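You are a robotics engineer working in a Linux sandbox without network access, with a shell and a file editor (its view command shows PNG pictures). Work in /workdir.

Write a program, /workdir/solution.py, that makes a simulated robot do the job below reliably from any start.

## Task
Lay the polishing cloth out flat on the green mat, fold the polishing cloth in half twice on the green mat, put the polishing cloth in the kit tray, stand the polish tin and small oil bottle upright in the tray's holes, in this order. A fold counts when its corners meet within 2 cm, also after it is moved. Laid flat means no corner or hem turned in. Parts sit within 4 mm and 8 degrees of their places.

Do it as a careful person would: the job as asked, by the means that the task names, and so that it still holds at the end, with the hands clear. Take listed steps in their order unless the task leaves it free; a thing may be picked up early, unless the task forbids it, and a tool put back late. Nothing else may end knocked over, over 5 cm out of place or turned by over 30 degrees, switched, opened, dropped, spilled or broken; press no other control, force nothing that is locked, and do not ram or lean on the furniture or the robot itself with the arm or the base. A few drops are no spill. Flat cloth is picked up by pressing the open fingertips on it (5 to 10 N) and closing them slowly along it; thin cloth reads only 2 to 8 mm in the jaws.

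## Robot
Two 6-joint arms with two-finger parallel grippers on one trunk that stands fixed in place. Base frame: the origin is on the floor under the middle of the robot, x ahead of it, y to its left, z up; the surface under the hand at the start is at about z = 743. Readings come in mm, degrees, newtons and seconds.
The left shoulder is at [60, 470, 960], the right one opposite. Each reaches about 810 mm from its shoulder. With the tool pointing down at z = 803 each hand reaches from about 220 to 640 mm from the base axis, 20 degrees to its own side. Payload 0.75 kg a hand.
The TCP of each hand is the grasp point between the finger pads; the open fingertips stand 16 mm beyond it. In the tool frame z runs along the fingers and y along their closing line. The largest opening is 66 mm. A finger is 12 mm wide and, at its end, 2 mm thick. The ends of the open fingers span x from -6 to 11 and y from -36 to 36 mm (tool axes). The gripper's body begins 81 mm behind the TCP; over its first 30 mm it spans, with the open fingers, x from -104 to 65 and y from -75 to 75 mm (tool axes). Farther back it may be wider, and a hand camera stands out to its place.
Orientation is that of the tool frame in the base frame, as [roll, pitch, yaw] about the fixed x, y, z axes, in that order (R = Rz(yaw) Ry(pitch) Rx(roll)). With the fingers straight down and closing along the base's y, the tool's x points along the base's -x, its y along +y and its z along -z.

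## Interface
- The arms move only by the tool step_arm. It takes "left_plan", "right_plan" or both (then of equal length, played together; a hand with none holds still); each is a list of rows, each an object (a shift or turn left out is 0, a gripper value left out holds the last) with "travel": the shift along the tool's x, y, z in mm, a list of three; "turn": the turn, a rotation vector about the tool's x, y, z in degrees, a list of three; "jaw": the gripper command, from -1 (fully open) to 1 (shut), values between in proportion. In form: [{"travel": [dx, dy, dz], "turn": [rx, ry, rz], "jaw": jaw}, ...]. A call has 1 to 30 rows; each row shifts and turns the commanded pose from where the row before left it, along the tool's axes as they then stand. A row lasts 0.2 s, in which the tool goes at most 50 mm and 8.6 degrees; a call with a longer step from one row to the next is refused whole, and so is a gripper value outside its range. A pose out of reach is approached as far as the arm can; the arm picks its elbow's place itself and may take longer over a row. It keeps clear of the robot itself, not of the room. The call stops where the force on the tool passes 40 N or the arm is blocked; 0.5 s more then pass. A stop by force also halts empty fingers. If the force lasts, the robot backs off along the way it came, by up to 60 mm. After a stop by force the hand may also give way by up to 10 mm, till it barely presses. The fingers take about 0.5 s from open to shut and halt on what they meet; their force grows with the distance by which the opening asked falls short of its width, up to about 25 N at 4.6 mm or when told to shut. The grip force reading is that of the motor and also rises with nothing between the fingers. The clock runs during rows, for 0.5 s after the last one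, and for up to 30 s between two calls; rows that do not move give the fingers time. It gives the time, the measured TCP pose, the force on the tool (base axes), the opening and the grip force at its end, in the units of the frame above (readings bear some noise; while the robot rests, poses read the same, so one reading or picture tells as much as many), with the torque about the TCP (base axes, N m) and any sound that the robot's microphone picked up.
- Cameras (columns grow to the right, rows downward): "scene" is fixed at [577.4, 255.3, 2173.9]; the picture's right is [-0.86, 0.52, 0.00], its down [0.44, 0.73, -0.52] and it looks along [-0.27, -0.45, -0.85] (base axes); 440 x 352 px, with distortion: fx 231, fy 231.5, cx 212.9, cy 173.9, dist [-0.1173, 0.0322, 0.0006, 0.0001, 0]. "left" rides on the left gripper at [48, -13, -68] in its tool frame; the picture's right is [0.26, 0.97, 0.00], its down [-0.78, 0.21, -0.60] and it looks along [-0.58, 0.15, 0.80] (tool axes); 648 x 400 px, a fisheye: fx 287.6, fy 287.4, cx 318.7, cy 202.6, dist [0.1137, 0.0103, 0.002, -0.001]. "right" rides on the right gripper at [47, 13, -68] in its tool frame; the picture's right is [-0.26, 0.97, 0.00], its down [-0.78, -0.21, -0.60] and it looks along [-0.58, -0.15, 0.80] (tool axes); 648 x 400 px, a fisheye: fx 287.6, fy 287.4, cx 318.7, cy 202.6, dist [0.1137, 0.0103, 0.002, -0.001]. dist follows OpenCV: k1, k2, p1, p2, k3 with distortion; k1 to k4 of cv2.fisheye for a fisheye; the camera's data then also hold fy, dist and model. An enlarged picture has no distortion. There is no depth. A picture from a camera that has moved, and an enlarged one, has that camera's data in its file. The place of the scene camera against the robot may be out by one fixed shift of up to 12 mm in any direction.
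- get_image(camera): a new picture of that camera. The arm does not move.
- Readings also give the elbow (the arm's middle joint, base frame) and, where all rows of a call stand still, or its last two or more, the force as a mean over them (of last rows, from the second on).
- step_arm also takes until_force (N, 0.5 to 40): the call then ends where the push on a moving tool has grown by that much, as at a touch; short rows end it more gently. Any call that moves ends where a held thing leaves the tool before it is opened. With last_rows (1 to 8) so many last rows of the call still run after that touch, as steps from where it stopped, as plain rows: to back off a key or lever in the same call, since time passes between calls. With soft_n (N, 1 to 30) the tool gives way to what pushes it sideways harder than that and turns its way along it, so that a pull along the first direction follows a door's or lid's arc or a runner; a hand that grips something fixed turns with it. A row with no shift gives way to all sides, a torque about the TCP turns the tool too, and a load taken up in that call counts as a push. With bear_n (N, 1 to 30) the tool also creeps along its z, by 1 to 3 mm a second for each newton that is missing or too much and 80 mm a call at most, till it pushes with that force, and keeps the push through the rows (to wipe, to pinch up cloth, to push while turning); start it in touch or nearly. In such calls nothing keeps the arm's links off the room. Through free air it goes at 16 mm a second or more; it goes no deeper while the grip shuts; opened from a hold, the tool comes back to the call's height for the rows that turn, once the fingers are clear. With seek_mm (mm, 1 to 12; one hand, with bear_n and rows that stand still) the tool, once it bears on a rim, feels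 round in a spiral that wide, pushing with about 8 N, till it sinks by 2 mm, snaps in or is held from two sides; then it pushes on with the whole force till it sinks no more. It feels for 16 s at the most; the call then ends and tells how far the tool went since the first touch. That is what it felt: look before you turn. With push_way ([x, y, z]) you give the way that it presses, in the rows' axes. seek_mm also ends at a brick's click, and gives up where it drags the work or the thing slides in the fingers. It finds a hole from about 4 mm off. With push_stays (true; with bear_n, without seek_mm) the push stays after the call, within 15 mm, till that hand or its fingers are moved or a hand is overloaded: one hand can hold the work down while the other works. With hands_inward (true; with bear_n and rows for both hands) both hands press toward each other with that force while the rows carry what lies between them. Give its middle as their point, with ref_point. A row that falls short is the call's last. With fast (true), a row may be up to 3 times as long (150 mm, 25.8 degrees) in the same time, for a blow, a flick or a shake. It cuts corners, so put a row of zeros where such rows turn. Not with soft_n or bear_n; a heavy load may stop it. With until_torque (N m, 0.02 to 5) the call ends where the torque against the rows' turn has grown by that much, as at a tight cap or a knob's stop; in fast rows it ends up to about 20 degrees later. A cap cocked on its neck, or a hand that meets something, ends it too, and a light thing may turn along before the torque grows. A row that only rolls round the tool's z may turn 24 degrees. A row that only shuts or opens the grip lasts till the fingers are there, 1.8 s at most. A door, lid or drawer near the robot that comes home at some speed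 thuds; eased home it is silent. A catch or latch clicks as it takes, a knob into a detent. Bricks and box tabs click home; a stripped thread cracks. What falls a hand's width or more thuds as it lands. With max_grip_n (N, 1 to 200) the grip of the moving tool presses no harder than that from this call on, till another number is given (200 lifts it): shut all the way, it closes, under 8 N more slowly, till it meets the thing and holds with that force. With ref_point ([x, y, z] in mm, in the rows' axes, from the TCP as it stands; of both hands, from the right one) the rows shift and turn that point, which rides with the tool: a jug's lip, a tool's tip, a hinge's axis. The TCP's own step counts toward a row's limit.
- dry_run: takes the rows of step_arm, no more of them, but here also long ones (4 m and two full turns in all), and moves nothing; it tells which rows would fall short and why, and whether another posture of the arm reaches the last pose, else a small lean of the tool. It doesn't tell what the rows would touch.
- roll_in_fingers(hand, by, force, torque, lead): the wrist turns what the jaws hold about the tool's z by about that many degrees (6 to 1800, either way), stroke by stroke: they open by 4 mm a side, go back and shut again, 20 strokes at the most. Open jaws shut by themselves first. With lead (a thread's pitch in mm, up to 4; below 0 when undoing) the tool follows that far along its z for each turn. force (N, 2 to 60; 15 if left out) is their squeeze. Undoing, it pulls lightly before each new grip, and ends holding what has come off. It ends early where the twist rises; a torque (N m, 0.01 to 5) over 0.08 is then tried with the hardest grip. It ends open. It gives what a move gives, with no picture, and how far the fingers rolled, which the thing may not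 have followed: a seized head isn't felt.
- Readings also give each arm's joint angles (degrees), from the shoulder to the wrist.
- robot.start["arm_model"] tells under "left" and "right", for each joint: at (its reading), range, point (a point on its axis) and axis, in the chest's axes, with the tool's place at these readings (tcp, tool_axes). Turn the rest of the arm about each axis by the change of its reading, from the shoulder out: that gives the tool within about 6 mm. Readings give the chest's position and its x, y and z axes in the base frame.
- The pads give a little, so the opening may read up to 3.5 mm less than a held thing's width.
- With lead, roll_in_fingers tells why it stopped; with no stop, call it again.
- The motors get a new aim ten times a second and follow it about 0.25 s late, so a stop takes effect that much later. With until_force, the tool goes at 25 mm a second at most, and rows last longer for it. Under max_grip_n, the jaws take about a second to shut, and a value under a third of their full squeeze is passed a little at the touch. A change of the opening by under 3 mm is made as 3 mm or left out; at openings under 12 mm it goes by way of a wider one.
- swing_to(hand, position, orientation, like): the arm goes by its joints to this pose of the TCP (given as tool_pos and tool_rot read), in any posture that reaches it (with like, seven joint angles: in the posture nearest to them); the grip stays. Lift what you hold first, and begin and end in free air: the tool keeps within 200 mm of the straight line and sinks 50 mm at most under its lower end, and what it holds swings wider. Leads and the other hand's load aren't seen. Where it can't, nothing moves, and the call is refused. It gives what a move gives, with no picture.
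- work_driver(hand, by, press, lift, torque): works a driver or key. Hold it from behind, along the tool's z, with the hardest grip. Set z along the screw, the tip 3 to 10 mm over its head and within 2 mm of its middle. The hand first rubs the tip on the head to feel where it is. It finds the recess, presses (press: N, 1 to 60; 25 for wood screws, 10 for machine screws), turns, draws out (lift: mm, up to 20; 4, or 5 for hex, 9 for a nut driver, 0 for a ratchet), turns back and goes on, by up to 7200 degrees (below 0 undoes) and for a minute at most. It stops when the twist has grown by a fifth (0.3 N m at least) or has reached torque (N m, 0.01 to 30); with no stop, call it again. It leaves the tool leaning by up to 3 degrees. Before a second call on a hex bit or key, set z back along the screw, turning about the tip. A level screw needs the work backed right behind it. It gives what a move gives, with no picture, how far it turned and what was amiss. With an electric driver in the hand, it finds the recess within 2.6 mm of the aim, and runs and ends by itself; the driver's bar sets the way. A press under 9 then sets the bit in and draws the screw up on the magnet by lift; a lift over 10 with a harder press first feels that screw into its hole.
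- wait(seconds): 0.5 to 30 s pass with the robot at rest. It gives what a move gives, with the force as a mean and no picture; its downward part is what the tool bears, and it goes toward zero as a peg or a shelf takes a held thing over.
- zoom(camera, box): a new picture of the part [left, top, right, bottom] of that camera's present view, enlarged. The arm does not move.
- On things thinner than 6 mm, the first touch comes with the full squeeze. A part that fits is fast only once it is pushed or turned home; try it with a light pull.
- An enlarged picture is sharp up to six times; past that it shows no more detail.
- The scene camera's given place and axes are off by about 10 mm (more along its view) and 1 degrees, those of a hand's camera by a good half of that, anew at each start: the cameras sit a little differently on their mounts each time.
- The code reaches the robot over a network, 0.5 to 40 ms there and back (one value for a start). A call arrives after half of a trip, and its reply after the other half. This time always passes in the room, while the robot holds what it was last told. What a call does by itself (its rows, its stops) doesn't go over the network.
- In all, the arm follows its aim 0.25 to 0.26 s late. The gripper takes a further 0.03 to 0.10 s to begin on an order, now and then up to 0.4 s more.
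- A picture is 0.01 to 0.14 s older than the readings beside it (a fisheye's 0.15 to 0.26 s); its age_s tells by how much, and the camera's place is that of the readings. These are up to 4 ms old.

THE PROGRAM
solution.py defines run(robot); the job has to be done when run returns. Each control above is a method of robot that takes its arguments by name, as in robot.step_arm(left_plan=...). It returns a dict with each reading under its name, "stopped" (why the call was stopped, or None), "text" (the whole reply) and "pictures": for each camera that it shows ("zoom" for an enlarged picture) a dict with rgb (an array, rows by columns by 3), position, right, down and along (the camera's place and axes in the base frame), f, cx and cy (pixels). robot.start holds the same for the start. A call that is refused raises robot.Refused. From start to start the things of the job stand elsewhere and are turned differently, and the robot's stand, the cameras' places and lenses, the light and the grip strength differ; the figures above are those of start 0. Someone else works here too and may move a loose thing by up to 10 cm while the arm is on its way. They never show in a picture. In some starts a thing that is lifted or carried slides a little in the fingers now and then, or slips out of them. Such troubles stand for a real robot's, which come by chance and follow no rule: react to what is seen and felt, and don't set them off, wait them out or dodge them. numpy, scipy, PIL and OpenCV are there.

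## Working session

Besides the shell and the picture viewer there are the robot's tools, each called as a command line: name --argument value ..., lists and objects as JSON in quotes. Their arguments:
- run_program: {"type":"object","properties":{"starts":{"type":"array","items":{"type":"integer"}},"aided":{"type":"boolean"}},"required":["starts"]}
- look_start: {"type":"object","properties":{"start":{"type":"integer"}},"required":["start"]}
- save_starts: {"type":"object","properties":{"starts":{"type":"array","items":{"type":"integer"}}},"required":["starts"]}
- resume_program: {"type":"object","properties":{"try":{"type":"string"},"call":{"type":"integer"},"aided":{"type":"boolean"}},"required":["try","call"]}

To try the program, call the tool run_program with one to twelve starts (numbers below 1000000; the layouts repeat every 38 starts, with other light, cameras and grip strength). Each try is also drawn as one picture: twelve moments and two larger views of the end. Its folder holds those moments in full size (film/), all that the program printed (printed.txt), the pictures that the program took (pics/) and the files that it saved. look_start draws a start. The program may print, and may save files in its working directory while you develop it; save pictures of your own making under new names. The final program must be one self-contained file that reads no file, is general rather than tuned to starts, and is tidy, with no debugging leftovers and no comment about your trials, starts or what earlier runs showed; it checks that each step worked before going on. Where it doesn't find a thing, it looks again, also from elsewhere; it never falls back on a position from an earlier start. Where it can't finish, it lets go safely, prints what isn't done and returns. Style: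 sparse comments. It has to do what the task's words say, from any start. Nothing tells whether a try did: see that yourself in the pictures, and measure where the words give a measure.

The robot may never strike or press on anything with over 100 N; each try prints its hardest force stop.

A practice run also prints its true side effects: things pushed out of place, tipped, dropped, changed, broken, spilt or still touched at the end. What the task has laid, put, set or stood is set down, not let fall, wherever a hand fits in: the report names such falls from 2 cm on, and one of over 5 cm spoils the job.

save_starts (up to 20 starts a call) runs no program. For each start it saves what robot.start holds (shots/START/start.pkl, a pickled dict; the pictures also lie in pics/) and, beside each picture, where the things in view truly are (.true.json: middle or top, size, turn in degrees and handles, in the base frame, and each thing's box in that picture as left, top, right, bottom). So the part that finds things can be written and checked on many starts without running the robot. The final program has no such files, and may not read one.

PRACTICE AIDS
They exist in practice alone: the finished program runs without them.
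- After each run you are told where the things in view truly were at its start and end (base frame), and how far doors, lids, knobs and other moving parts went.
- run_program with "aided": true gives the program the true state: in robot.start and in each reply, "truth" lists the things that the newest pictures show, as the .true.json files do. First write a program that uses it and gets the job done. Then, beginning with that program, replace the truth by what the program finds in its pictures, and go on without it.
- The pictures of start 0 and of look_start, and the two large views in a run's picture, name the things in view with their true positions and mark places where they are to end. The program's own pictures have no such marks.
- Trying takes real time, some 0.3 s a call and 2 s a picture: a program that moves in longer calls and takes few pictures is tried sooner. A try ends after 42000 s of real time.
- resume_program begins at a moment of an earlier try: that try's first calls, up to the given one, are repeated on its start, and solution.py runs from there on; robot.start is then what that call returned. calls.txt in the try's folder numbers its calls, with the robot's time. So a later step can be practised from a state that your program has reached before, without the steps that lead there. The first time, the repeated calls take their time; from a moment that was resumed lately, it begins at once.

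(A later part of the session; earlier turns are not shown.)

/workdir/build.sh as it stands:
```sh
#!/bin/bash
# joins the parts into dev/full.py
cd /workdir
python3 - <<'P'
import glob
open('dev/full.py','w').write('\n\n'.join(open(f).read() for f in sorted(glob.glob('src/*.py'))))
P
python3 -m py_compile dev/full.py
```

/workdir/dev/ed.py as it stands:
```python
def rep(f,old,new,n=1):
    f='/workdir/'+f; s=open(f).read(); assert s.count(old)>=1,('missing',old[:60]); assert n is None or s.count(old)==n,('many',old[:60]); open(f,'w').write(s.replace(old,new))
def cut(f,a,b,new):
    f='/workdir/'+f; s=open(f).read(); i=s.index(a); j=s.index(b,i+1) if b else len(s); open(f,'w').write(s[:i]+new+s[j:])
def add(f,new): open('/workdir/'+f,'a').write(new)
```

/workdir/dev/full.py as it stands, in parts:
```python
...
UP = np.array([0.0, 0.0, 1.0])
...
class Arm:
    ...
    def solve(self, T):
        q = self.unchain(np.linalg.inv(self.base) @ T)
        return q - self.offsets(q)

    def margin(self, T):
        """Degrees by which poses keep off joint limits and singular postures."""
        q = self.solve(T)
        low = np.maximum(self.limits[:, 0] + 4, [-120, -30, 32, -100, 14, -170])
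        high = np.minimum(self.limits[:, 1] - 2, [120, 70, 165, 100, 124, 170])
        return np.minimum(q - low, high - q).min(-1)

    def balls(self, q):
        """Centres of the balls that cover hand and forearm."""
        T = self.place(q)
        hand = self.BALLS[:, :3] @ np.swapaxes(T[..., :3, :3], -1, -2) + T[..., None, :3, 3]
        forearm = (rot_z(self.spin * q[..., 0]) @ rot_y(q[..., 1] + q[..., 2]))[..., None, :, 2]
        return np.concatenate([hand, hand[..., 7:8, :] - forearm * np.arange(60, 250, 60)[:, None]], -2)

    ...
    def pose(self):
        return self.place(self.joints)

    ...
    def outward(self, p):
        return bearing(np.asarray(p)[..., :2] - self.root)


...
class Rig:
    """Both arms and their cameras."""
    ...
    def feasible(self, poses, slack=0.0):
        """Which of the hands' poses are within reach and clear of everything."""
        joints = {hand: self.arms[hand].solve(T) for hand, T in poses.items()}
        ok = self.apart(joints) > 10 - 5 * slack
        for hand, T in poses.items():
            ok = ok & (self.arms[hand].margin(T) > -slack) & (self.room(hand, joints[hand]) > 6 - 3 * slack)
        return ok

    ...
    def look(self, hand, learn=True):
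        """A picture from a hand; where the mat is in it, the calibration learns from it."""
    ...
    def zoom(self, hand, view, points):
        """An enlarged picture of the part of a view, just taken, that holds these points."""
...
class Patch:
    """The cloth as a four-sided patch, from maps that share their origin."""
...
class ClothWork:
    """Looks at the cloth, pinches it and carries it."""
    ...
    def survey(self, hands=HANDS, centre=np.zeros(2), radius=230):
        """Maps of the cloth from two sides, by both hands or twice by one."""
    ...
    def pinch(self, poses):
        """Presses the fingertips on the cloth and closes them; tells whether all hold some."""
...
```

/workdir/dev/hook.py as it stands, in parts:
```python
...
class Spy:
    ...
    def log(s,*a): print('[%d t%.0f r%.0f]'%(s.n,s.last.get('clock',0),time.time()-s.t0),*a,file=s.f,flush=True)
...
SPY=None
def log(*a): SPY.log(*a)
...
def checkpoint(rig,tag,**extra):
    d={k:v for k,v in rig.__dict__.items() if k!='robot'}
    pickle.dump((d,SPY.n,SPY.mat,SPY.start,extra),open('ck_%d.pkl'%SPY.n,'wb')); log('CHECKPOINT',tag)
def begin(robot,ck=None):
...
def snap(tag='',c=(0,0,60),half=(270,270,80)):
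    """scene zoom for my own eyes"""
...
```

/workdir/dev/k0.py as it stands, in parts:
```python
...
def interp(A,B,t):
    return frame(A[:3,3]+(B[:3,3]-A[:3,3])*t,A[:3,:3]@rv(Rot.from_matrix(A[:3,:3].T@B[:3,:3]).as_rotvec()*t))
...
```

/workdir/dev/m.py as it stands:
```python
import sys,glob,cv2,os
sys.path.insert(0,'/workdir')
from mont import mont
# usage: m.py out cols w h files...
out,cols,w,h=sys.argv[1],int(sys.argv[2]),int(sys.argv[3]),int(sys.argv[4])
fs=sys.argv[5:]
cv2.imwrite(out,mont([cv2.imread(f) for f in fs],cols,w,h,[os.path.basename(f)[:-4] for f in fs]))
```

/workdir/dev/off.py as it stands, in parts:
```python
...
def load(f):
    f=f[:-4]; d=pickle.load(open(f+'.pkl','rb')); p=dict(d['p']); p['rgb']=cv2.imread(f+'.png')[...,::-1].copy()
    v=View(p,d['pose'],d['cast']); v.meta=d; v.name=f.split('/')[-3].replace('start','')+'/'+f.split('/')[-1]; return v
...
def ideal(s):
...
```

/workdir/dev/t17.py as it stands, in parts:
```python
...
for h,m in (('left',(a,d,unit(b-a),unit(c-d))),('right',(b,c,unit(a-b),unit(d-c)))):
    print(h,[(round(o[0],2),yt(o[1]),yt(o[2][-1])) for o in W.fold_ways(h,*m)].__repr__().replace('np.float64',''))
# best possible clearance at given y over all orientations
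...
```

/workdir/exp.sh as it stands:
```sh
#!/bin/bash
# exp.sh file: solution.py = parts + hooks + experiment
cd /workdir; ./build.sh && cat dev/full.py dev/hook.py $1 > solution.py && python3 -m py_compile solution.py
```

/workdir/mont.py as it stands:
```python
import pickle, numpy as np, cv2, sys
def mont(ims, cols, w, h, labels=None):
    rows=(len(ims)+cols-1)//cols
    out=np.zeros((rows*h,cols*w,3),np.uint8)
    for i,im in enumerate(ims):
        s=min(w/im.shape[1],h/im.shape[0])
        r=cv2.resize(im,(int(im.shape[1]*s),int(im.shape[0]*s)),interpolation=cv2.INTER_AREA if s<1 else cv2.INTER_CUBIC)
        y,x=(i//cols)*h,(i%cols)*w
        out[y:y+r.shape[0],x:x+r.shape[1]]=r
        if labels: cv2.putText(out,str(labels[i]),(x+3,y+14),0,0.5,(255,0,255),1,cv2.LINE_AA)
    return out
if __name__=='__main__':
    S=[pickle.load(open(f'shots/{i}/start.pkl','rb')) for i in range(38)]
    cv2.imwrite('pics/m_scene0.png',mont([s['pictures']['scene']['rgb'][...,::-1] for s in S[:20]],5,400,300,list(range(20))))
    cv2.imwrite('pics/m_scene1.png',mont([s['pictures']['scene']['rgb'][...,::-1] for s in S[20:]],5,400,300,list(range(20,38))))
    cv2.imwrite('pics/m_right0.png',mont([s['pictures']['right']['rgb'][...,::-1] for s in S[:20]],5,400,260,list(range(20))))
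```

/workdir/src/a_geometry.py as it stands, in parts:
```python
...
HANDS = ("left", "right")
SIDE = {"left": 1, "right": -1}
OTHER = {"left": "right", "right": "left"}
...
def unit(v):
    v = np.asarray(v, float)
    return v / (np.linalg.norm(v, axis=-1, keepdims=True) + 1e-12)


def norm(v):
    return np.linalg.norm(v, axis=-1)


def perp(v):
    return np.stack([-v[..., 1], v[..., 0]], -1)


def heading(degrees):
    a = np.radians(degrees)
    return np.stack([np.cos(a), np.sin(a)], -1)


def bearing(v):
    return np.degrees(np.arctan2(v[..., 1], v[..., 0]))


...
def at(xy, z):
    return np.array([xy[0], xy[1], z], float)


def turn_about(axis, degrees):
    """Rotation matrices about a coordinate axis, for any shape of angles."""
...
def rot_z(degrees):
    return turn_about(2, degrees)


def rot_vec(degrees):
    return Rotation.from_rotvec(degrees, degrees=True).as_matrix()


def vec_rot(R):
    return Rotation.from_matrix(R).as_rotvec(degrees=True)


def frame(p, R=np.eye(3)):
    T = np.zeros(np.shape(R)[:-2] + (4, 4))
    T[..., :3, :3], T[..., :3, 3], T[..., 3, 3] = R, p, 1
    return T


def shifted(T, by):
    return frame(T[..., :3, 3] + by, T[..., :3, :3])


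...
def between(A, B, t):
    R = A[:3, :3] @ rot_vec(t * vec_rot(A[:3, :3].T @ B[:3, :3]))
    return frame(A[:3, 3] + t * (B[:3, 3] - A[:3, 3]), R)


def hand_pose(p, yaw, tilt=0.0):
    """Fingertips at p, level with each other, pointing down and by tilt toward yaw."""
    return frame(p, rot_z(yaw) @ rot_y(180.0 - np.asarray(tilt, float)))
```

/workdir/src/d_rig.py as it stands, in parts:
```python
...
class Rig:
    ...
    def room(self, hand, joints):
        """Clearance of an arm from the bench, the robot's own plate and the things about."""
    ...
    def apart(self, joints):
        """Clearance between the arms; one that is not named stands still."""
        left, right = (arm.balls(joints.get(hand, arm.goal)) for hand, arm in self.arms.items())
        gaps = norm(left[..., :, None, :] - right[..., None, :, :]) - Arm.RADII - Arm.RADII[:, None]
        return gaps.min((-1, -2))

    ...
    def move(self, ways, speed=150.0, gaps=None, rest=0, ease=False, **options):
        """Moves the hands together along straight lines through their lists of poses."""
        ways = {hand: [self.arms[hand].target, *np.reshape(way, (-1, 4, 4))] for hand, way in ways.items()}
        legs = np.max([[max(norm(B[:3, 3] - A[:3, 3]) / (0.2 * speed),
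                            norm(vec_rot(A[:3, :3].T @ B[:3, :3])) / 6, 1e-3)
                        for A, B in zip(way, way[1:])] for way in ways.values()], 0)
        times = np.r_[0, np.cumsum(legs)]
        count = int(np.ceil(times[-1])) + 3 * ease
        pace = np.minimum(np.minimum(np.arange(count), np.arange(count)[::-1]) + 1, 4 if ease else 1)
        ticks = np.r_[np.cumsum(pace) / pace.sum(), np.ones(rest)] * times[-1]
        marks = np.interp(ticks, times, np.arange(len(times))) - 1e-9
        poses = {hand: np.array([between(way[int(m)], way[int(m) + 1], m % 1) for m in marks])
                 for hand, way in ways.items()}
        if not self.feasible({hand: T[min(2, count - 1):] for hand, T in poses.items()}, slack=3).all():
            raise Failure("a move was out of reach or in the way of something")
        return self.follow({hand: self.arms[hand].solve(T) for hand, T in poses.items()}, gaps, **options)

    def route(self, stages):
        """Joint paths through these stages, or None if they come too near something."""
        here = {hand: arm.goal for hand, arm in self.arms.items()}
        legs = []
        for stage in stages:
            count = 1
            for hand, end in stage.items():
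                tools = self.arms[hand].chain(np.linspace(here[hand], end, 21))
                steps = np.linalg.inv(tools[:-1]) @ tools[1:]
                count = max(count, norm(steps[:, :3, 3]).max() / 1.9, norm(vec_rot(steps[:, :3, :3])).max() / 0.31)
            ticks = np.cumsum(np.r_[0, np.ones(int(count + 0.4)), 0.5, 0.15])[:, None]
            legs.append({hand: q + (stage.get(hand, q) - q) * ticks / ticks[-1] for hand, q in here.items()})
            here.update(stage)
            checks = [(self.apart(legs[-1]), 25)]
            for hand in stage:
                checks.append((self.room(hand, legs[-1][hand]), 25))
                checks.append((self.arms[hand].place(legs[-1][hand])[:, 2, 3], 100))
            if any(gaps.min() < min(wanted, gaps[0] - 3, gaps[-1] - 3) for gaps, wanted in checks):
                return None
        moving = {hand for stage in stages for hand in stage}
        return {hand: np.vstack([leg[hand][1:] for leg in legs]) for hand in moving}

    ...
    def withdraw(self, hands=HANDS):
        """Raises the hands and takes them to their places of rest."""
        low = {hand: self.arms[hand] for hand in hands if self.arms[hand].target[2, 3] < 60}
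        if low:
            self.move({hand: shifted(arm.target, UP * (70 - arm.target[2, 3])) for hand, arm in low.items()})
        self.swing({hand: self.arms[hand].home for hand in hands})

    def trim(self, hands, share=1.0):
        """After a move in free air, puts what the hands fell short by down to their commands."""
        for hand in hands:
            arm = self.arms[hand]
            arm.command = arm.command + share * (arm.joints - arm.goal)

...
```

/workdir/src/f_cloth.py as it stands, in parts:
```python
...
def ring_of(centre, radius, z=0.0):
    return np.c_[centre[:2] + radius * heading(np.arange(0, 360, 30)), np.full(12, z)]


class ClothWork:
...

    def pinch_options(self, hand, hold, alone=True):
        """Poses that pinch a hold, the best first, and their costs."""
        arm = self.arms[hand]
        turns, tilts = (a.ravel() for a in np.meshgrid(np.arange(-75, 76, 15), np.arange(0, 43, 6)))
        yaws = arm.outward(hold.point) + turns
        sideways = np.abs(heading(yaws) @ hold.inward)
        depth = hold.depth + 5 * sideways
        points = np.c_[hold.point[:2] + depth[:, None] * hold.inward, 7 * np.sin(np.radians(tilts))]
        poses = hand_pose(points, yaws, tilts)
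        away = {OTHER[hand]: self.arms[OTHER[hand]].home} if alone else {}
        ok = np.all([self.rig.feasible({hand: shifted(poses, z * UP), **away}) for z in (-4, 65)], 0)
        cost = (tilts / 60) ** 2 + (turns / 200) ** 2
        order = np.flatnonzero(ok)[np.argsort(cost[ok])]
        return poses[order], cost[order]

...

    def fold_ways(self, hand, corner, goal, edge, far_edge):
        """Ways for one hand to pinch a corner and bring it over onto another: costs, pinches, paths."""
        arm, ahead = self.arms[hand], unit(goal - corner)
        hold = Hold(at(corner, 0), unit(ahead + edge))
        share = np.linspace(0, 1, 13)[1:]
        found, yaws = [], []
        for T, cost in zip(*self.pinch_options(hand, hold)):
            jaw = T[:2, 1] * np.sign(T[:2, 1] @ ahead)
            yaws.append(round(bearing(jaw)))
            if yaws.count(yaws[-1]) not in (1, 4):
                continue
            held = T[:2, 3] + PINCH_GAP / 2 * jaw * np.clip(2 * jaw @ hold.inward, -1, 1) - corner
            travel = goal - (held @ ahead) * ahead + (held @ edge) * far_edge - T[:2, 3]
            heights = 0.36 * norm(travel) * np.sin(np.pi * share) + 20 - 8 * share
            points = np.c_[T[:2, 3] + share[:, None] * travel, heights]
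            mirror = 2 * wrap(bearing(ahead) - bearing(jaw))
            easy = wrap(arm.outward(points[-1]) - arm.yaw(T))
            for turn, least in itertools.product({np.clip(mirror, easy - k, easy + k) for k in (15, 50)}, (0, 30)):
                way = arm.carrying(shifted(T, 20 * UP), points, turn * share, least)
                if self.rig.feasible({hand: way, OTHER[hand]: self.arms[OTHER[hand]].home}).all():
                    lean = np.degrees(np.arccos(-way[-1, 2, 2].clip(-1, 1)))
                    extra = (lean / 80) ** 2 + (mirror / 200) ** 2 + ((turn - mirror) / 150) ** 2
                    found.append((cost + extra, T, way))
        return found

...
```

View /workdir/pics/a.png

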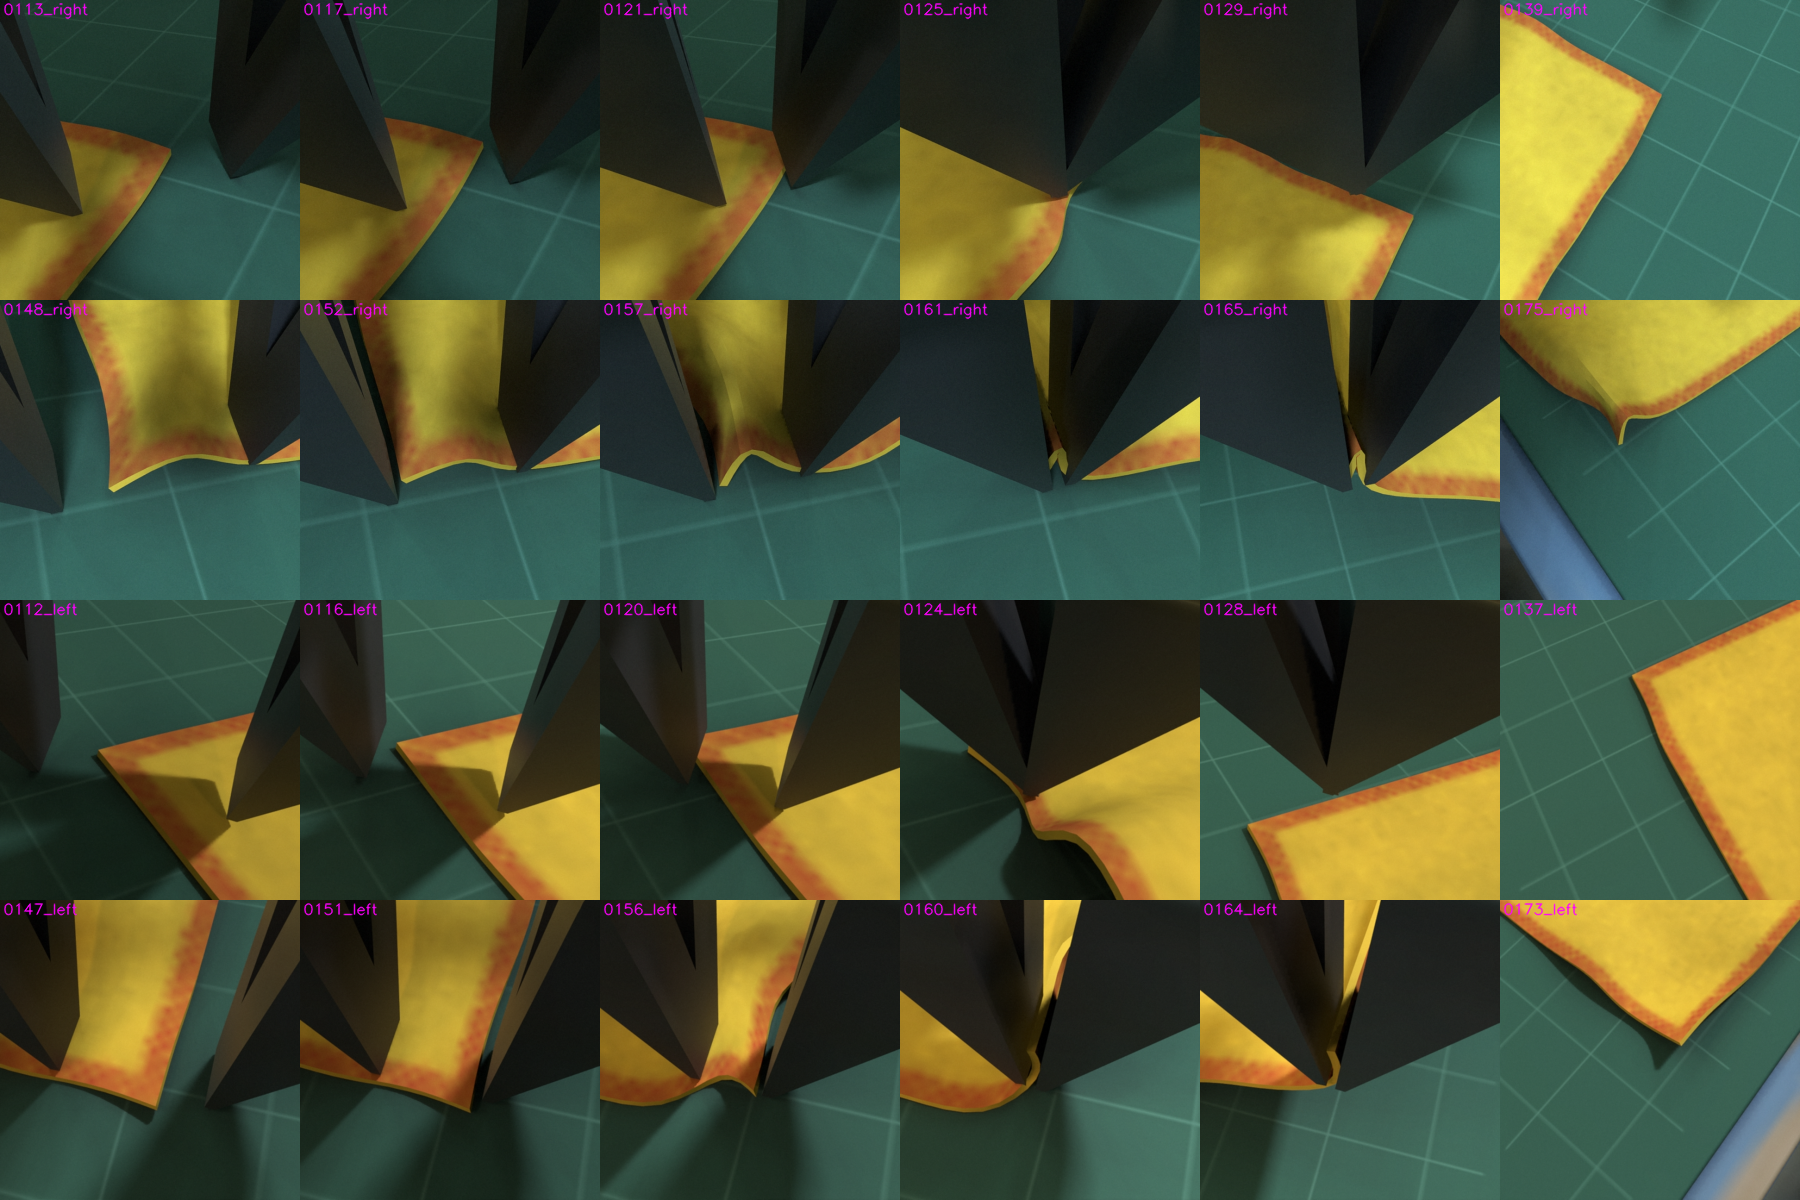

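```bash
cd /workdir && python3 - <<'E'
import sys; sys.path.insert(0,'dev')
from ed import *
rep('src/d_rig.py','''    def route(self, stages):''','''    def strains(self, hand, ideal, partner=None):
        """Costs of a grid of leans from an ideal pose, and the grid's two axes.

        With the other hand's fingertips at partner, leaning about the line to it is cheap."""
        arm, point = self.arms[hand], ideal[:3, 3]
        line = heading(arm.outward(point)) if partner is None else (partner - point)[:2]
        axes = unit([at(line, 0), at(perp(line), 0)])
        poses = frame(point, rot_vec(self.LEANS.reshape(-1, 2) @ axes) @ ideal[:3, :3])
        joints = arm.solve(poses)
        if partner is None:
            spare = self.apart({hand: joints}) - 20
        else:
            spare = norm(line) / 2 - 7 - ((arm.balls(joints) - point) @ axes[0] + arm.RADII)[:, :len(arm.BALLS)].max(1)
        short = np.maximum([4 - arm.margin(poses), 6 - self.room(hand, joints) / 2, -spare / 2], 0).sum(0)
        costs = norm(self.LEANS / [70, 70 if partner is None else 40]) ** 2
        return costs + 0.3 * short.reshape(costs.shape) ** 2, axes

    def leaning(self, hand, ideals, partners):
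        """Poses near the ideal ones that lean smoothly, and no more than reach and room need."""
        costs, axes = zip(*(self.strains(hand, T, partner) for T, partner in zip(ideals, partners)))
        size = len(self.LEANS)
        totals = [(norm(self.LEANS) / 16) ** 2 + costs[0]]
        steps = -(norm(self.LEANS[size // 2 - 2:size // 2 + 3, size // 2 - 2:size // 2 + 3]) / 16) ** 2
        for cost in costs[1:]:
            totals.append(ndimage.grey_erosion(totals[-1], structure=steps, mode="nearest") + cost)
        leans = []
        for total in totals[::-1]:
            step = (norm(self.LEANS - leans[-1]) / 16) ** 2 if leans else 0
            leans.append(self.LEANS.reshape(-1, 2)[np.argmin(total + step)])
        leans = ndimage.gaussian_filter1d(leans[::-1], 0.7, axis=0, mode="nearest")
        return frame(ideals[:, :3, 3], rot_vec(np.einsum("ni,nij->nj", leans, axes)) @ ideals[:, :3, :3])

    def steer(self, ways):
        """Close-set poses along lists of ideal poses, leant to stay within reach."""
        ways = {hand: [self.arms[hand].target, *np.reshape(way, (-1, 4, 4))] for hand, way in ways.items()}
        counts = np.ceil(leg_lengths(ways, 22, 8))
        marks = np.concatenate([leg + np.arange(1, count + 1) / count for leg, count in enumerate(counts)])
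        ideals = {hand: along(way, marks) for hand, way in ways.items()}
        return {hand: self.leaning(hand, T, ideals[OTHER[hand]][:, :3, 3] if len(ways) == 2 else [None] * len(T))
                for hand, T in ideals.items()}

    def route(self, stages):''')
rep('src/d_rig.py','''        legs = np.max([[max(norm(B[:3, 3] - A[:3, 3]) / (0.2 * speed),
                            norm(vec_rot(A[:3, :3].T @ B[:3, :3])) / 6, 1e-3)
                        for A, B in zip(way, way[1:])] for way in ways.values()], 0)
        times = np.r_[0, np.cumsum(legs)]
''','''        times = np.r_[0, np.cumsum(leg_lengths(ways, 0.2 * speed, 6))]
''')
rep('src/d_rig.py','''        marks = np.interp(ticks, times, np.arange(len(times))) - 1e-9
        poses = {hand: np.array([between(way[int(m)], way[int(m) + 1], m % 1) for m in marks])
                 for hand, way in ways.items()}
''','''        poses = {hand: along(way, np.interp(ticks, times, np.arange(len(times)))) for hand, way in ways.items()}
''')
rep('src/d_rig.py','''835.0])
''','''835.0])
    LEANS = np.moveaxis(np.mgrid[-90:91:6.0, -90:91:6.0], 0, -1)
''')
rep('src/a_geometry.py','''def hand_pose(''','''def along(way, marks):
    """Poses at fractional indices into a list of poses."""
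    return np.array([between(way[int(m)], way[int(m) + 1], m % 1) for m in marks - 1e-9])


def leg_lengths(ways, step, turn):
    """How many steps of this size and turn each leg of the hands' ways takes."""
    return np.max([[max(norm(B[:3, 3] - A[:3, 3]) / step, norm(vec_rot(A[:3, :3].T @ B[:3, :3])) / turn, 1e-3)
                    for A, B in zip(way, way[1:])] for way in ways.values()], 0)


def hand_pose(''')
E
cat > dev/e8.py <<'E'
def bar(rows,grips):
    # rows: x y z bearing span pitch
    return {h:np.array([frame(at(np.array(r[:2])+SIDE[h]*r[4]/2*heading(r[3]),r[2]),rot_z(r[3])@turn_about(0,r[5])@grips[h]) for r in rows]) for h in HANDS}
def lift_fold(rig,W,L,R,tilt,half,centre,b1,sign,tag):
    b0=bearing(L-R); span=norm(L-R)-18+14*(tilt>5); m=(L+R)/2
    grips={h:hand_pose(np.zeros(3),90+SIDE[h]*90,tilt)[:3,:3] for h in HANDS}
    if tilt>5: span=norm(L-R)-26
    W.pinch({h:T[0] for h,T in bar([(*m,7*np.sin(np.radians(tilt))+2*(tag=='b'),b0,span,0)],grips).items()}); snap(tag+'0')
    rig.move(rig.steer(bar([(*m,half+15,b0,span+4,0)],grips)),90,ease=True); snap(tag+'1')
    d=sign*perp(heading(b1)); s=centre-d*(half/2+45); e=centre+d*(half/2-8)
    rig.move(rig.steer(bar(np.linspace((*m,half+15,b0,span+4,0),(*s,half+10,b1,span+4,0),7)[1:],grips)),110,ease=True); snap(tag+'2')
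    rig.move(rig.steer(bar([(*(s+d*70),half-35,b1,span+4,0)],grips)),70); snap(tag+'3')
    rig.move(rig.steer(bar([(*(e-d*40),35,b1,span+4,-sign*15),(*e,12,b1,span+2,-sign*25)],grips)),70); snap(tag+'4')
    rig.move({h:shifted(a.target,at(d*6,1)) for h,a in rig.arms.items()},10,dict.fromkeys(HANDS,[14,22,28]))
    rig.move(rig.steer({h:[shifted(a.target,at(d*30,5)),shifted(a.target,at(d*35,55))] for h,a in rig.arms.items()}),70)
    rig.withdraw(); snap(tag+'5'); return Patch(W.survey(HANDS,centre,170))
@guarded
def run(robot):
    global SNAP
    rig=begin(robot,'009_start4/ck_103.pkl'); rig.at_rest=False; W=ClothWork(rig); SNAP=False
    rig.withdraw(); rig.trim(HANDS)
    c=np.array([-35,19.])
    try: P=lift_fold(rig,W,np.array([-50,182.]),np.array([-49,-142.]),0,163,c,90+60,1,'a').corners
    except IndexError: P=np.array([c+a*163*heading(150)+b*81*heading(60) for a,b in((1,1),(1,-1),(-1,-1),(-1,1))])
    checkpoint(rig,'f1',P=P)
    M=(P+np.roll(P,1,0))/2; M=M[np.argsort(norm(P-np.roll(P,1,0)))[2:]]; R,L=M[np.argsort(M[:,1])]
    P=lift_fold(rig,W,L,R,32,163,np.array([-60,-10.]),90,1,'b').corners
    checkpoint(rig,'f2',P=P)
E
./exp.sh dev/e8.py; python3 dev/dry.py 009_start4 103 1500; python3 -c "
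import pickle;print(pickle.load(open('shots/0/start.pkl','rb'))['arm_model']['left']['range'])"
```

```text
EXC IndexError('list index out of range')
5, 1], [113, -142, 1], [-203, -142, 2], [-211, 175, 6]] 0.97 gaps [2, 2]
[134 t0 r2] snap b1 [[113, 185, 1], [113, -142, 1], [-203, -142, 2], [-211, 175, 6]] 0.97 gaps [2, 2]
[136 t0 r2] snap b2 [[113, 185, 1], [113, -142, 1], [-203, -142, 2], [-211, 175, 6]] 0.97 gaps [2, 2]
[138 t0 r2] snap b3 [[113, 185, 1], [113, -142, 1], [-203, -142, 2], [-211, 175, 6]] 0.97 gaps [2, 2]
[140 t0 r2] snap b4 [[113, 185, 1], [113, -142, 1], [-203, -142, 2], [-211, 175, 6]] 0.97 gaps [2, 2]
[144 t0 r2] snap b5 [[113, 185, 1], [113, -142, 1], [-203, -142, 2], [-211, 175, 6]] 0.97 gaps [28.0, 28.0]
[148 t0 r2] Traceback (most recent call last):
  File "/workdir/solution.py", line 1304, in run
    try: f(robot)
         ~^^^^^^^
  File "/workdir/solution.py", line 1361, in run
    P=lift_fold(rig,W,L,R,32,163,np.array([-60,-10.]),90,1,'b').corners
      ~~~~~~~~~^^^^^^^^^^^^^^^^^^^^^^^^^^^^^^^^^^^^^^^^^^^^^^^^
  File "/workdir/solution.py", line 1350, in lift_fold
    rig.withdraw(); snap(tag+'5'); return Patch(W.survey(HANDS,centre,170))
                                          ~~~~~^^^^^^^^^^^^^^^^^^^^^^^^^^^^
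  File "/workdir/solution.py", line 1328, in pi_
    def pi_(s,*a,**k): _pi(s,*a,**k); t=SPY.truth(); log('patch',*ps(s),None if t is None else t.astype(int).tolist(),SPY.truth(key='lies_open'))
                       ~~~^^^^^^^^^^
  File "/workdir/solution.py", line 879, in __init__
    whole = copy.copy(sheets[0])
                      ~~~~~~^^^
IndexError: list index out of range


[[-175.0, 175.0], [-104.0, 70.0], [0.0, 0.0], [2.0, 178.0], [-175.0, 175.0], [-105.0, 126.0], [-175.0, 175.0]]
```

resume_program --try "009_start4" --call 103 --aided true

```text
start 4: the program ran to its end; ended at 211 s after 28 calls; force stops 0; side effects: care cloth is still touched; picture: runs/018_start4/film.png
truly, at the start (base frame, mm): polishing cloth middle [576.0, -12.0, 758.0], its own corners [[541.0, 92.0, 748.0], [565.0, -12.0, 744.0], [678.0, -125.0, 745.0], [504.0, 33.0, 744.0]], 26% lying open; green mat top [493.0, -19.0, 743.0], turned -90.0 degrees; kit tray top [414.0, -404.0, 745.0], turned -90.0 degrees; polish tin middle [419.0, 273.0, 754.0], turned 114.0 degrees; small oil bottle middle [293.0, 301.0, 777.0], turned 128.0 degrees; kit tray middle [453.0, -404.0, 755.0], turned -90.0 degrees
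truly, at the end (base frame, mm): polishing cloth middle [461.0, -1.0, 745.0], its own corners [[361.0, 153.0, 744.0], [639.0, -17.0, 750.0], [640.0, -18.0, 749.0], [356.0, 145.0, 744.0]], 50% lying open; green mat top [493.0, -19.0, 743.0], turned -90.0 degrees; kit tray top [414.0, -404.0, 745.0], turned -90.0 degrees; polish tin middle [419.0, 273.0, 754.0], turned 114.0 degrees; small oil bottle middle [293.0, 301.0, 777.0], turned 128.0 degrees; kit tray middle [453.0, -404.0, 755.0], turned -90.0 degrees
EXC Failure('a move was out of reach or in the way of something')
```

```bash
cd /workdir && sed 's/np.float64//g' runs/018_start4/log.txt | cut -c1-200; python3 dev/m.py pics/a.png 4 450 400 runs/018_start4/s/*.png
```

```text
[109 t178 r32] pinch (True, [1.6, 2.2], [('left', [-49, 173, 0], -89, 0), ('right', [-49, -133, 0], 90, 0)])
[110 t178 r32] snap a0 [[98, 182, 1], [95, -143, 1], [-198, -146, 4], [-200, 180, 5]] 0.92 gaps [1.6, 2.2]
[112 t181 r47] snap a1 [[-65, 181, 22], [-62, -136, 24], [-67, -144, 24], [-66, 180, 27]] 0.08 gaps [1.6, 2.2]
[114 t186 r71] snap a2 [[-114, 198, 19], [166, 45, 30], [168, 36, 21], [-118, 188, 21]] 0.08 gaps [1.1, 2.2]
[116 t188 r80] snap a3 [[-129, 181, 1], [163, 46, 6], [162, 41, 5], [-132, 181, 1]] 0.22 gaps [1.1, 2.1]
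[118 t192 r100] snap a4 [[-133, 171, 1], [146, 1, 8], [146, 0, 6], [-137, 164, 1]] 0.5 gaps [1.0, 2.1]
[122 t200 r110] snap a5 [[-132, 172, 1], [146, 2, 7], [146, 1, 6], [-137, 164, 1]] 0.51 gaps [27.8, 28.1]
[128 t204 r118] patch NOTFLAT [327.6 158.9 325.7 148.1] [125.   95.   94.9 100.6] 232.08834524809728 316 0 [-29.5  19.2] [[-132, 172, 1], [146, 2, 7], [146, 1, 6], [-137, 164, 1]] 0.51
[128 t204 r118] CHECKPOINT f1
[131 t211 r125] Traceback (most recent call last):
  File "solution.py", line 1304, in run
    try: f(robot)
         ~^^^^^^^
  File "solution.py", line 1361, in run
    P=lift_fold(rig,W,L,R,32,163,np.array([-60,-10.]),90,1,'b').corners
      ~~~~~~~~~^^^^^^^^^^^^^^^^^^^^^^^^^^^^^^^^^^^^^^^^^^^^^^^^
  File "solution.py", line 1342, in lift_fold
    W.pinch({h:T[0] for h,T in bar([(*m,7*np.sin(np.radians(tilt))+2*(tag=='b'),b0,span,0)],grips).items()}); snap(tag+'0')
    ~~~~~~~^^^^^^^^^^^^^^^^^^^^^^^^^^^^^^^^^^^^^^^^^^^^^^^^^^^^^^^^^^^^^^^^^^^^^^^^^^^^^^^^^^^^^^^^^^^^^^^^^
  File "solution.py", line 1311, in g
    r=f(self,*a,**k); log(name,fmt(self,r,*a) if fmt else r); return r
  File "solution.py", line 1005, in pinch
    if rig.move(above(-6), 1.7, dict.fromkeys(poses, closing)):
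       ~~~~~~~~^^^^^^^^^^^^^^^^^^^^^^^^^^^^^^^^^^^^^^^^^^^^^^^
  File "solution.py", line 584, in move
    raise Failure("a move was out of reach or in the way of something")
devmod.Failure: a move was out of reach or in the way of something
```

View /workdir/pics/a.png

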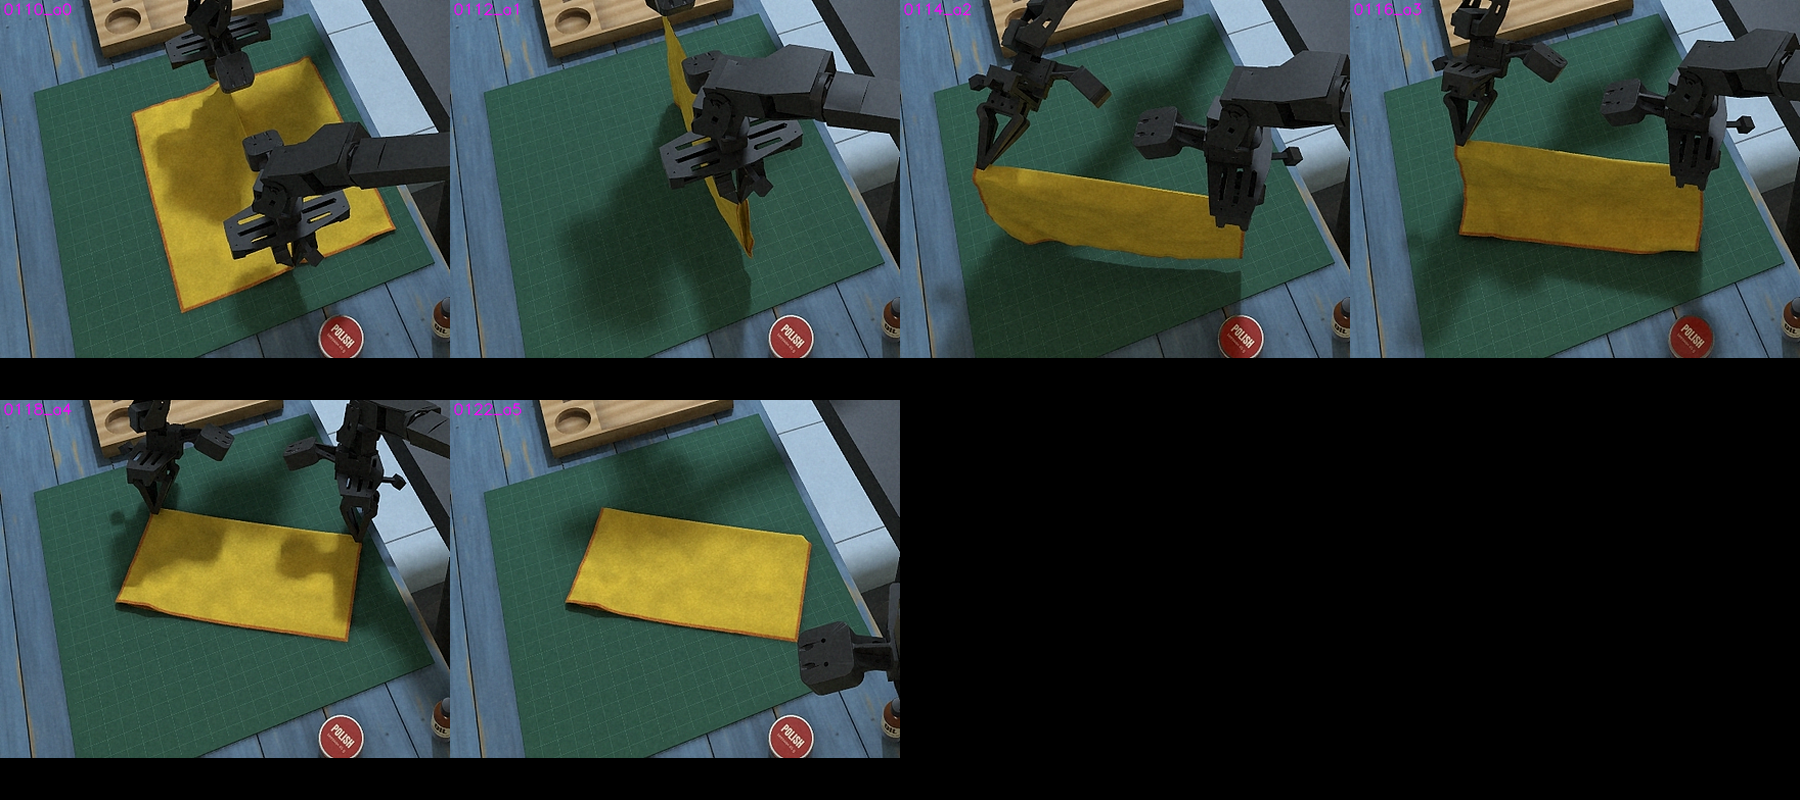

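```bash
cd /workdir && tail -2 runs/018_start4/calls.txt | cut -c1-100; python3 - <<'E'
import sys; sys.path.insert(0,'dev')
from ed import *
rep('dev/e8.py',"90+SIDE[h]*90,tilt)","90+SIDE[h]*90+180*(tilt<0),tilt)")
rep('dev/e8.py',"7*np.sin(np.radians(tilt))+2*(tag=='b')","7*np.sin(np.radians(abs(tilt)))")
cut('dev/e8.py',"    rig=begin(robot,","    M=(P+","""    rig=begin(robot,'018_start4/ck_128.pkl'); W=ClothWork(rig); SNAP=False; P=SPY.extra['P']
""")
rep('dev/e8.py',"L,R,32,163,np.array([-60,-10.]),90,1","L,R,-6,163,np.array([-60,-10.]),90,1")
E
./exp.sh dev/e8.py; python3 dev/dry.py 018_start4 128 100
```

```text
130 210.1 s step_arm
131 211.4 s step_arm
EXC Failure('a move was out of reach or in the way of something')
ch or in the way of something")
devmod.Failure: a move was out of reach or in the way of something
```

resume_program --try "018_start4" --call 128 --aided true

```text
start 4: the program ran to its end; ended at 217 s after 2 calls; force stops 0; side effects: none; picture: runs/019_start4/film.png
truly, at the start (base frame, mm): polishing cloth middle [576.0, -12.0, 758.0], its own corners [[541.0, 92.0, 748.0], [565.0, -12.0, 744.0], [678.0, -125.0, 745.0], [504.0, 33.0, 744.0]], 26% lying open; green mat top [493.0, -19.0, 743.0], turned -90.0 degrees; kit tray top [414.0, -404.0, 745.0], turned -90.0 degrees; polish tin middle [419.0, 273.0, 754.0], turned 114.0 degrees; small oil bottle middle [293.0, 301.0, 777.0], turned 128.0 degrees; kit tray middle [453.0, -404.0, 755.0], turned -90.0 degrees
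truly, at the end (base frame, mm): polishing cloth middle [461.0, -1.0, 745.0], its own corners [[361.0, 153.0, 744.0], [639.0, -17.0, 750.0], [639.0, -18.0, 749.0], [356.0, 145.0, 744.0]], 51% lying open; green mat top [493.0, -19.0, 743.0], turned -90.0 degrees; kit tray top [414.0, -404.0, 745.0], turned -90.0 degrees; polish tin middle [419.0, 273.0, 754.0], turned 114.0 degrees; small oil bottle middle [293.0, 301.0, 777.0], turned 128.0 degrees; kit tray middle [453.0, -404.0, 755.0], turned -90.0 degrees
EXC Failure('a move was out of reach or in the way of something')
```

```bash
cd /workdir && sed 's/np.float64//g' runs/019_start4/log.txt | cut -c1-200; python3 dev/m.py pics/a.png 3 500 400 runs/019_start4/s/*.png
```

```text
[130 t217 r8] Traceback (most recent call last):
  File "solution.py", line 1304, in run
    try: f(robot)
         ~^^^^^^^
  File "solution.py", line 1356, in run
    P=lift_fold(rig,W,L,R,-6,163,np.array([-60,-10.]),90,1,'b').corners
      ~~~~~~~~~^^^^^^^^^^^^^^^^^^^^^^^^^^^^^^^^^^^^^^^^^^^^^^^^
  File "solution.py", line 1342, in lift_fold
    W.pinch({h:T[0] for h,T in bar([(*m,7*np.sin(np.radians(abs(tilt))),b0,span,0)],grips).items()}); snap(tag+'0')
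    ~~~~~~~^^^^^^^^^^^^^^^^^^^^^^^^^^^^^^^^^^^^^^^^^^^^^^^^^^^^^^^^^^^^^^^^^^^^^^^^^^^^^^^^^^^^^^^^^
  File "solution.py", line 1311, in g
    r=f(self,*a,**k); log(name,fmt(self,r,*a) if fmt else r); return r
  File "solution.py", line 1001, in pinch
    rig.move(above(14), 70)
    ~~~~~~~~^^^^^^^^^^^^^^^
  File "solution.py", line 584, in move
    raise Failure("a move was out of reach or in the way of something")
devmod.Failure: a move was out of reach or in the way of something
[ WARN:0@0.035] global loadsave.cpp:275 findDecoder imread_('runs/019_start4/s/*.png'): can't open/read file: check file path/integrity
Traceback (most recent call last):
  File "/workdir/dev/m.py", line 7, in <module>
    cv2.imwrite(out,mont([cv2.imread(f) for f in fs],cols,w,h,[os.path.basename(f)[:-4] for f in fs]))
                    ~~~~^^^^^^^^^^^^^^^^^^^^^^^^^^^^^^^^^^^^^^^^^^^^^^^^^^^^^^^^^^^^^^^^^^^^^^^^^^^^^
  File "/workdir/mont.py", line 6, in mont
    s=min(w/im.shape[1],h/im.shape[0])
            ^^^^^^^^
AttributeError: 'NoneType' object has no attribute 'shape'
```

View /workdir/pics/a.png

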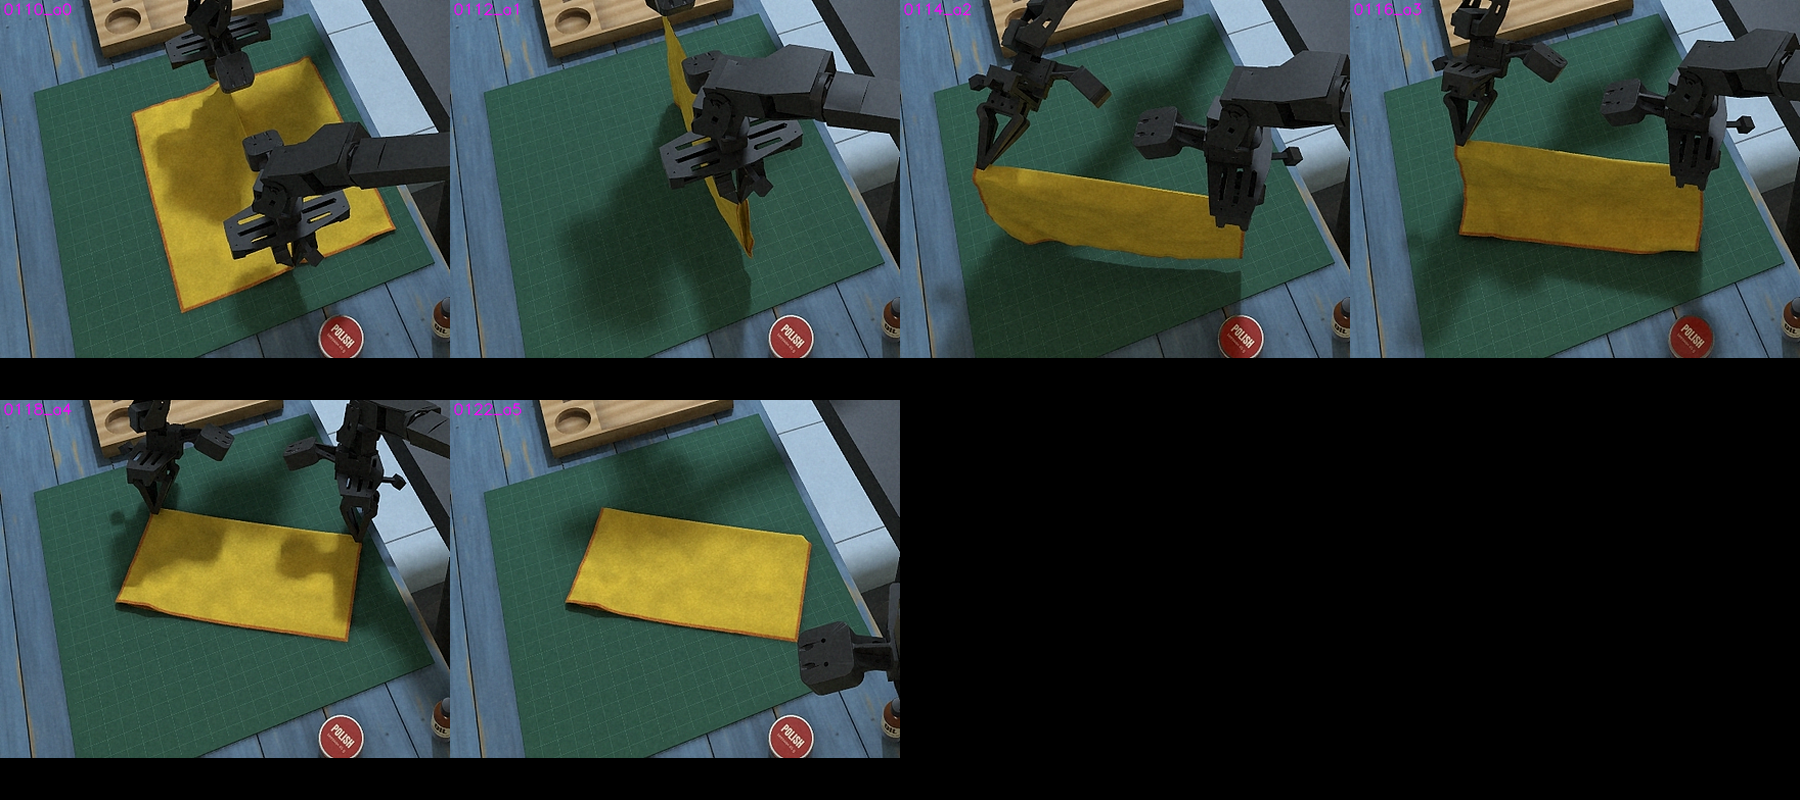

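```bash
cd /workdir && python3 - <<'E'
import sys; sys.path.insert(0,'dev')
from ed import *
cut('src/f_cloth.py','    def fold_ways(',None,'''    def ridge_poses(self, ends):
        """The cost and the poses of the best two-handed pinch at the ends of a line across the cloth."""
        flips, skews, tilts = (a.ravel() for a in np.meshgrid([0, 180], np.arange(-20, 21, 10), np.arange(-36, 43, 6)))
        poses, costs = {}, []
        for hand in HANDS:
            inward = unit(ends[OTHER[hand]] - ends[hand])
            yaws = bearing(inward) + flips + skews
            points = ends[hand] + 9 * inward + 4 * np.sign(tilts)[:, None] * heading(yaws)
            options = hand_pose(np.c_[points, 7 * np.abs(np.sin(np.radians(tilts)))], yaws, tilts)
            ok = self.clear_above(hand, options)
            poses[hand] = options[ok]
            costs.append(((tilts / 40) ** 2 + (skews / 25) ** 2 + (self.arms[hand].solve(options)[:, 5] / 200) ** 6)[ok])
        left, right = (self.arms[hand].solve(poses[hand]) for hand in HANDS)
        total = np.add.outer(*costs) + 99 * (self.rig.apart({"left": left[:, None], "right": right}) < 16)
        if total.min(initial=99) >= 99:
            return 99, None
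        return total.min(), {hand: poses[hand][i] for hand, i in zip(HANDS, np.unravel_index(total.argmin(), total.shape))}
''')
rep('src/f_cloth.py','''    def pinch_options(self''','''    def clear_above(self, hand, poses):
        """Which poses the hand can go straight down to, with the other one at rest."""
        away = {OTHER[hand]: self.arms[OTHER[hand]].home}
        return np.all([self.rig.feasible({hand: shifted(poses, z * UP), **away}) for z in (-6, 65)], 0)

    def pinch_options(self''')
cut('dev/e8.py',"    b0=bearing","    rig.move(rig.steer(bar([(*m,half+15","""    c,T=W.ridge_poses({'left':L,'right':R}); L,R=(T[h][:2,3] for h in HANDS); b0=bearing(L-R); span=norm(L-R); m=(L+R)/2
    grips={h:rot_z(-b0)@T[h][:3,:3] for h in HANDS}
    W.pinch(T); snap(tag+'0')
    for h in HANDS: v=rig.look(h,False); rig.zoom(h,v,ring_of(rig.arms[h].pose[:3,3],35,15))
""")
E
./exp.sh dev/e8.py; python3 dev/dry.py 018_start4 128 100; grep pinch /tmp/dry/log.txt
```

```text
EXC Failure('a move was out of reach or in the way of something')
ch or in the way of something")
devmod.Failure: a move was out of reach or in the way of something


[134 t0 r0] pinch (True, [2, 2], [('left', [3, 73, 1], 69, 12), ('right', [-62, -35, 2], 59, 24)])
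```

```bash
cd /workdir && cat >> dev/hook.py <<'E'
_feas=Rig.feasible
def feas_(s,poses,slack=0.0):
    ok=_feas(s,poses,slack)
    if slack and not np.all(ok):
        J={h:s.arms[h].solve(T) for h,T in poses.items()}; i=np.argmin(ok)
        log('INFEASIBLE rows',np.flatnonzero(~ok),'of',len(ok),'apart %.0f'%s.apart(J).min(),[(h,T[i,:3,3],J[h][i],'m%.0f r%.0f'%(s.arms[h].margin(T).min(),s.room(h,J[h]).min())) for h,T in poses.items()])
    return ok
Rig.feasible=feas_
E
./exp.sh dev/e8.py; python3 dev/dry.py 018_start4 128 100; grep -B3 INFEA /tmp/dry/log.txt | cut -c1-400; python3 - <<'E'
import sys; sys.path.insert(0,'/workdir/dev')
from off import *
print(pickle.load(open('/workdir/runs/018_start4/ck_128.pkl','rb'))[-1])
E
```

```text
EXC Failure('a move was out of reach or in the way of something')
ch or in the way of something")
devmod.Failure: a move was out of reach or in the way of something


[142 t0 r0] snap b1 [[-132, 172, 1], [146, 2, 7], [146, 1, 6], [-137, 164, 1]] 0.51 gaps [2, 2]
[144 t0 r0] snap b2 [[-132, 172, 1], [146, 2, 7], [146, 1, 6], [-137, 164, 1]] 0.51 gaps [2, 2]
[146 t0 r1] snap b3 [[-132, 172, 1], [146, 2, 7], [146, 1, 6], [-137, 164, 1]] 0.51 gaps [2, 2]
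[146 t0 r1] INFEASIBLE rows [8] of 11 apart 33 [('left', array([-110.3,   55.4,   25.4]), array([ 56.1,  38. ,  92.5, -23. ,  31.6, 173.9]), 'm-4 r21'), ('right', array([-110.3,  -75.4,   25.4]), array([ 43.6,  31.7, 108.9,  50.6,  20.3, -92.8]), 'm6 r33')]
{'P': array([[-206.32,   42.  ],
       [  68.98, -135.55],
       [ 149.38,    1.57],
       [-130.01,  168.96]])}
```

```bash
cd /workdir && sed -i "s/P=SPY.extra\['P'\]/P=np.array([[-215,33],[65,-134],[146,1],[-134,168.]])/; s/np.array(\[-60,-10.\]),90,1/np.array([-60,-10.]),65,1/" dev/e8.py; ./exp.sh dev/e8.py; python3 dev/dry.py 018_start4 128 60; grep "INFEA\|pinch" /tmp/dry/log.txt | cut -c1-400
```

```text
EXC IndexError('list index out of range')
             ~~~~~~^^^
IndexError: list index out of range


[134 t0 r0] pinch (True, [2, 2], [('left', [0, 73, 2], 69, 17), ('right', [-68, -39, 2], 59, 18)])
```

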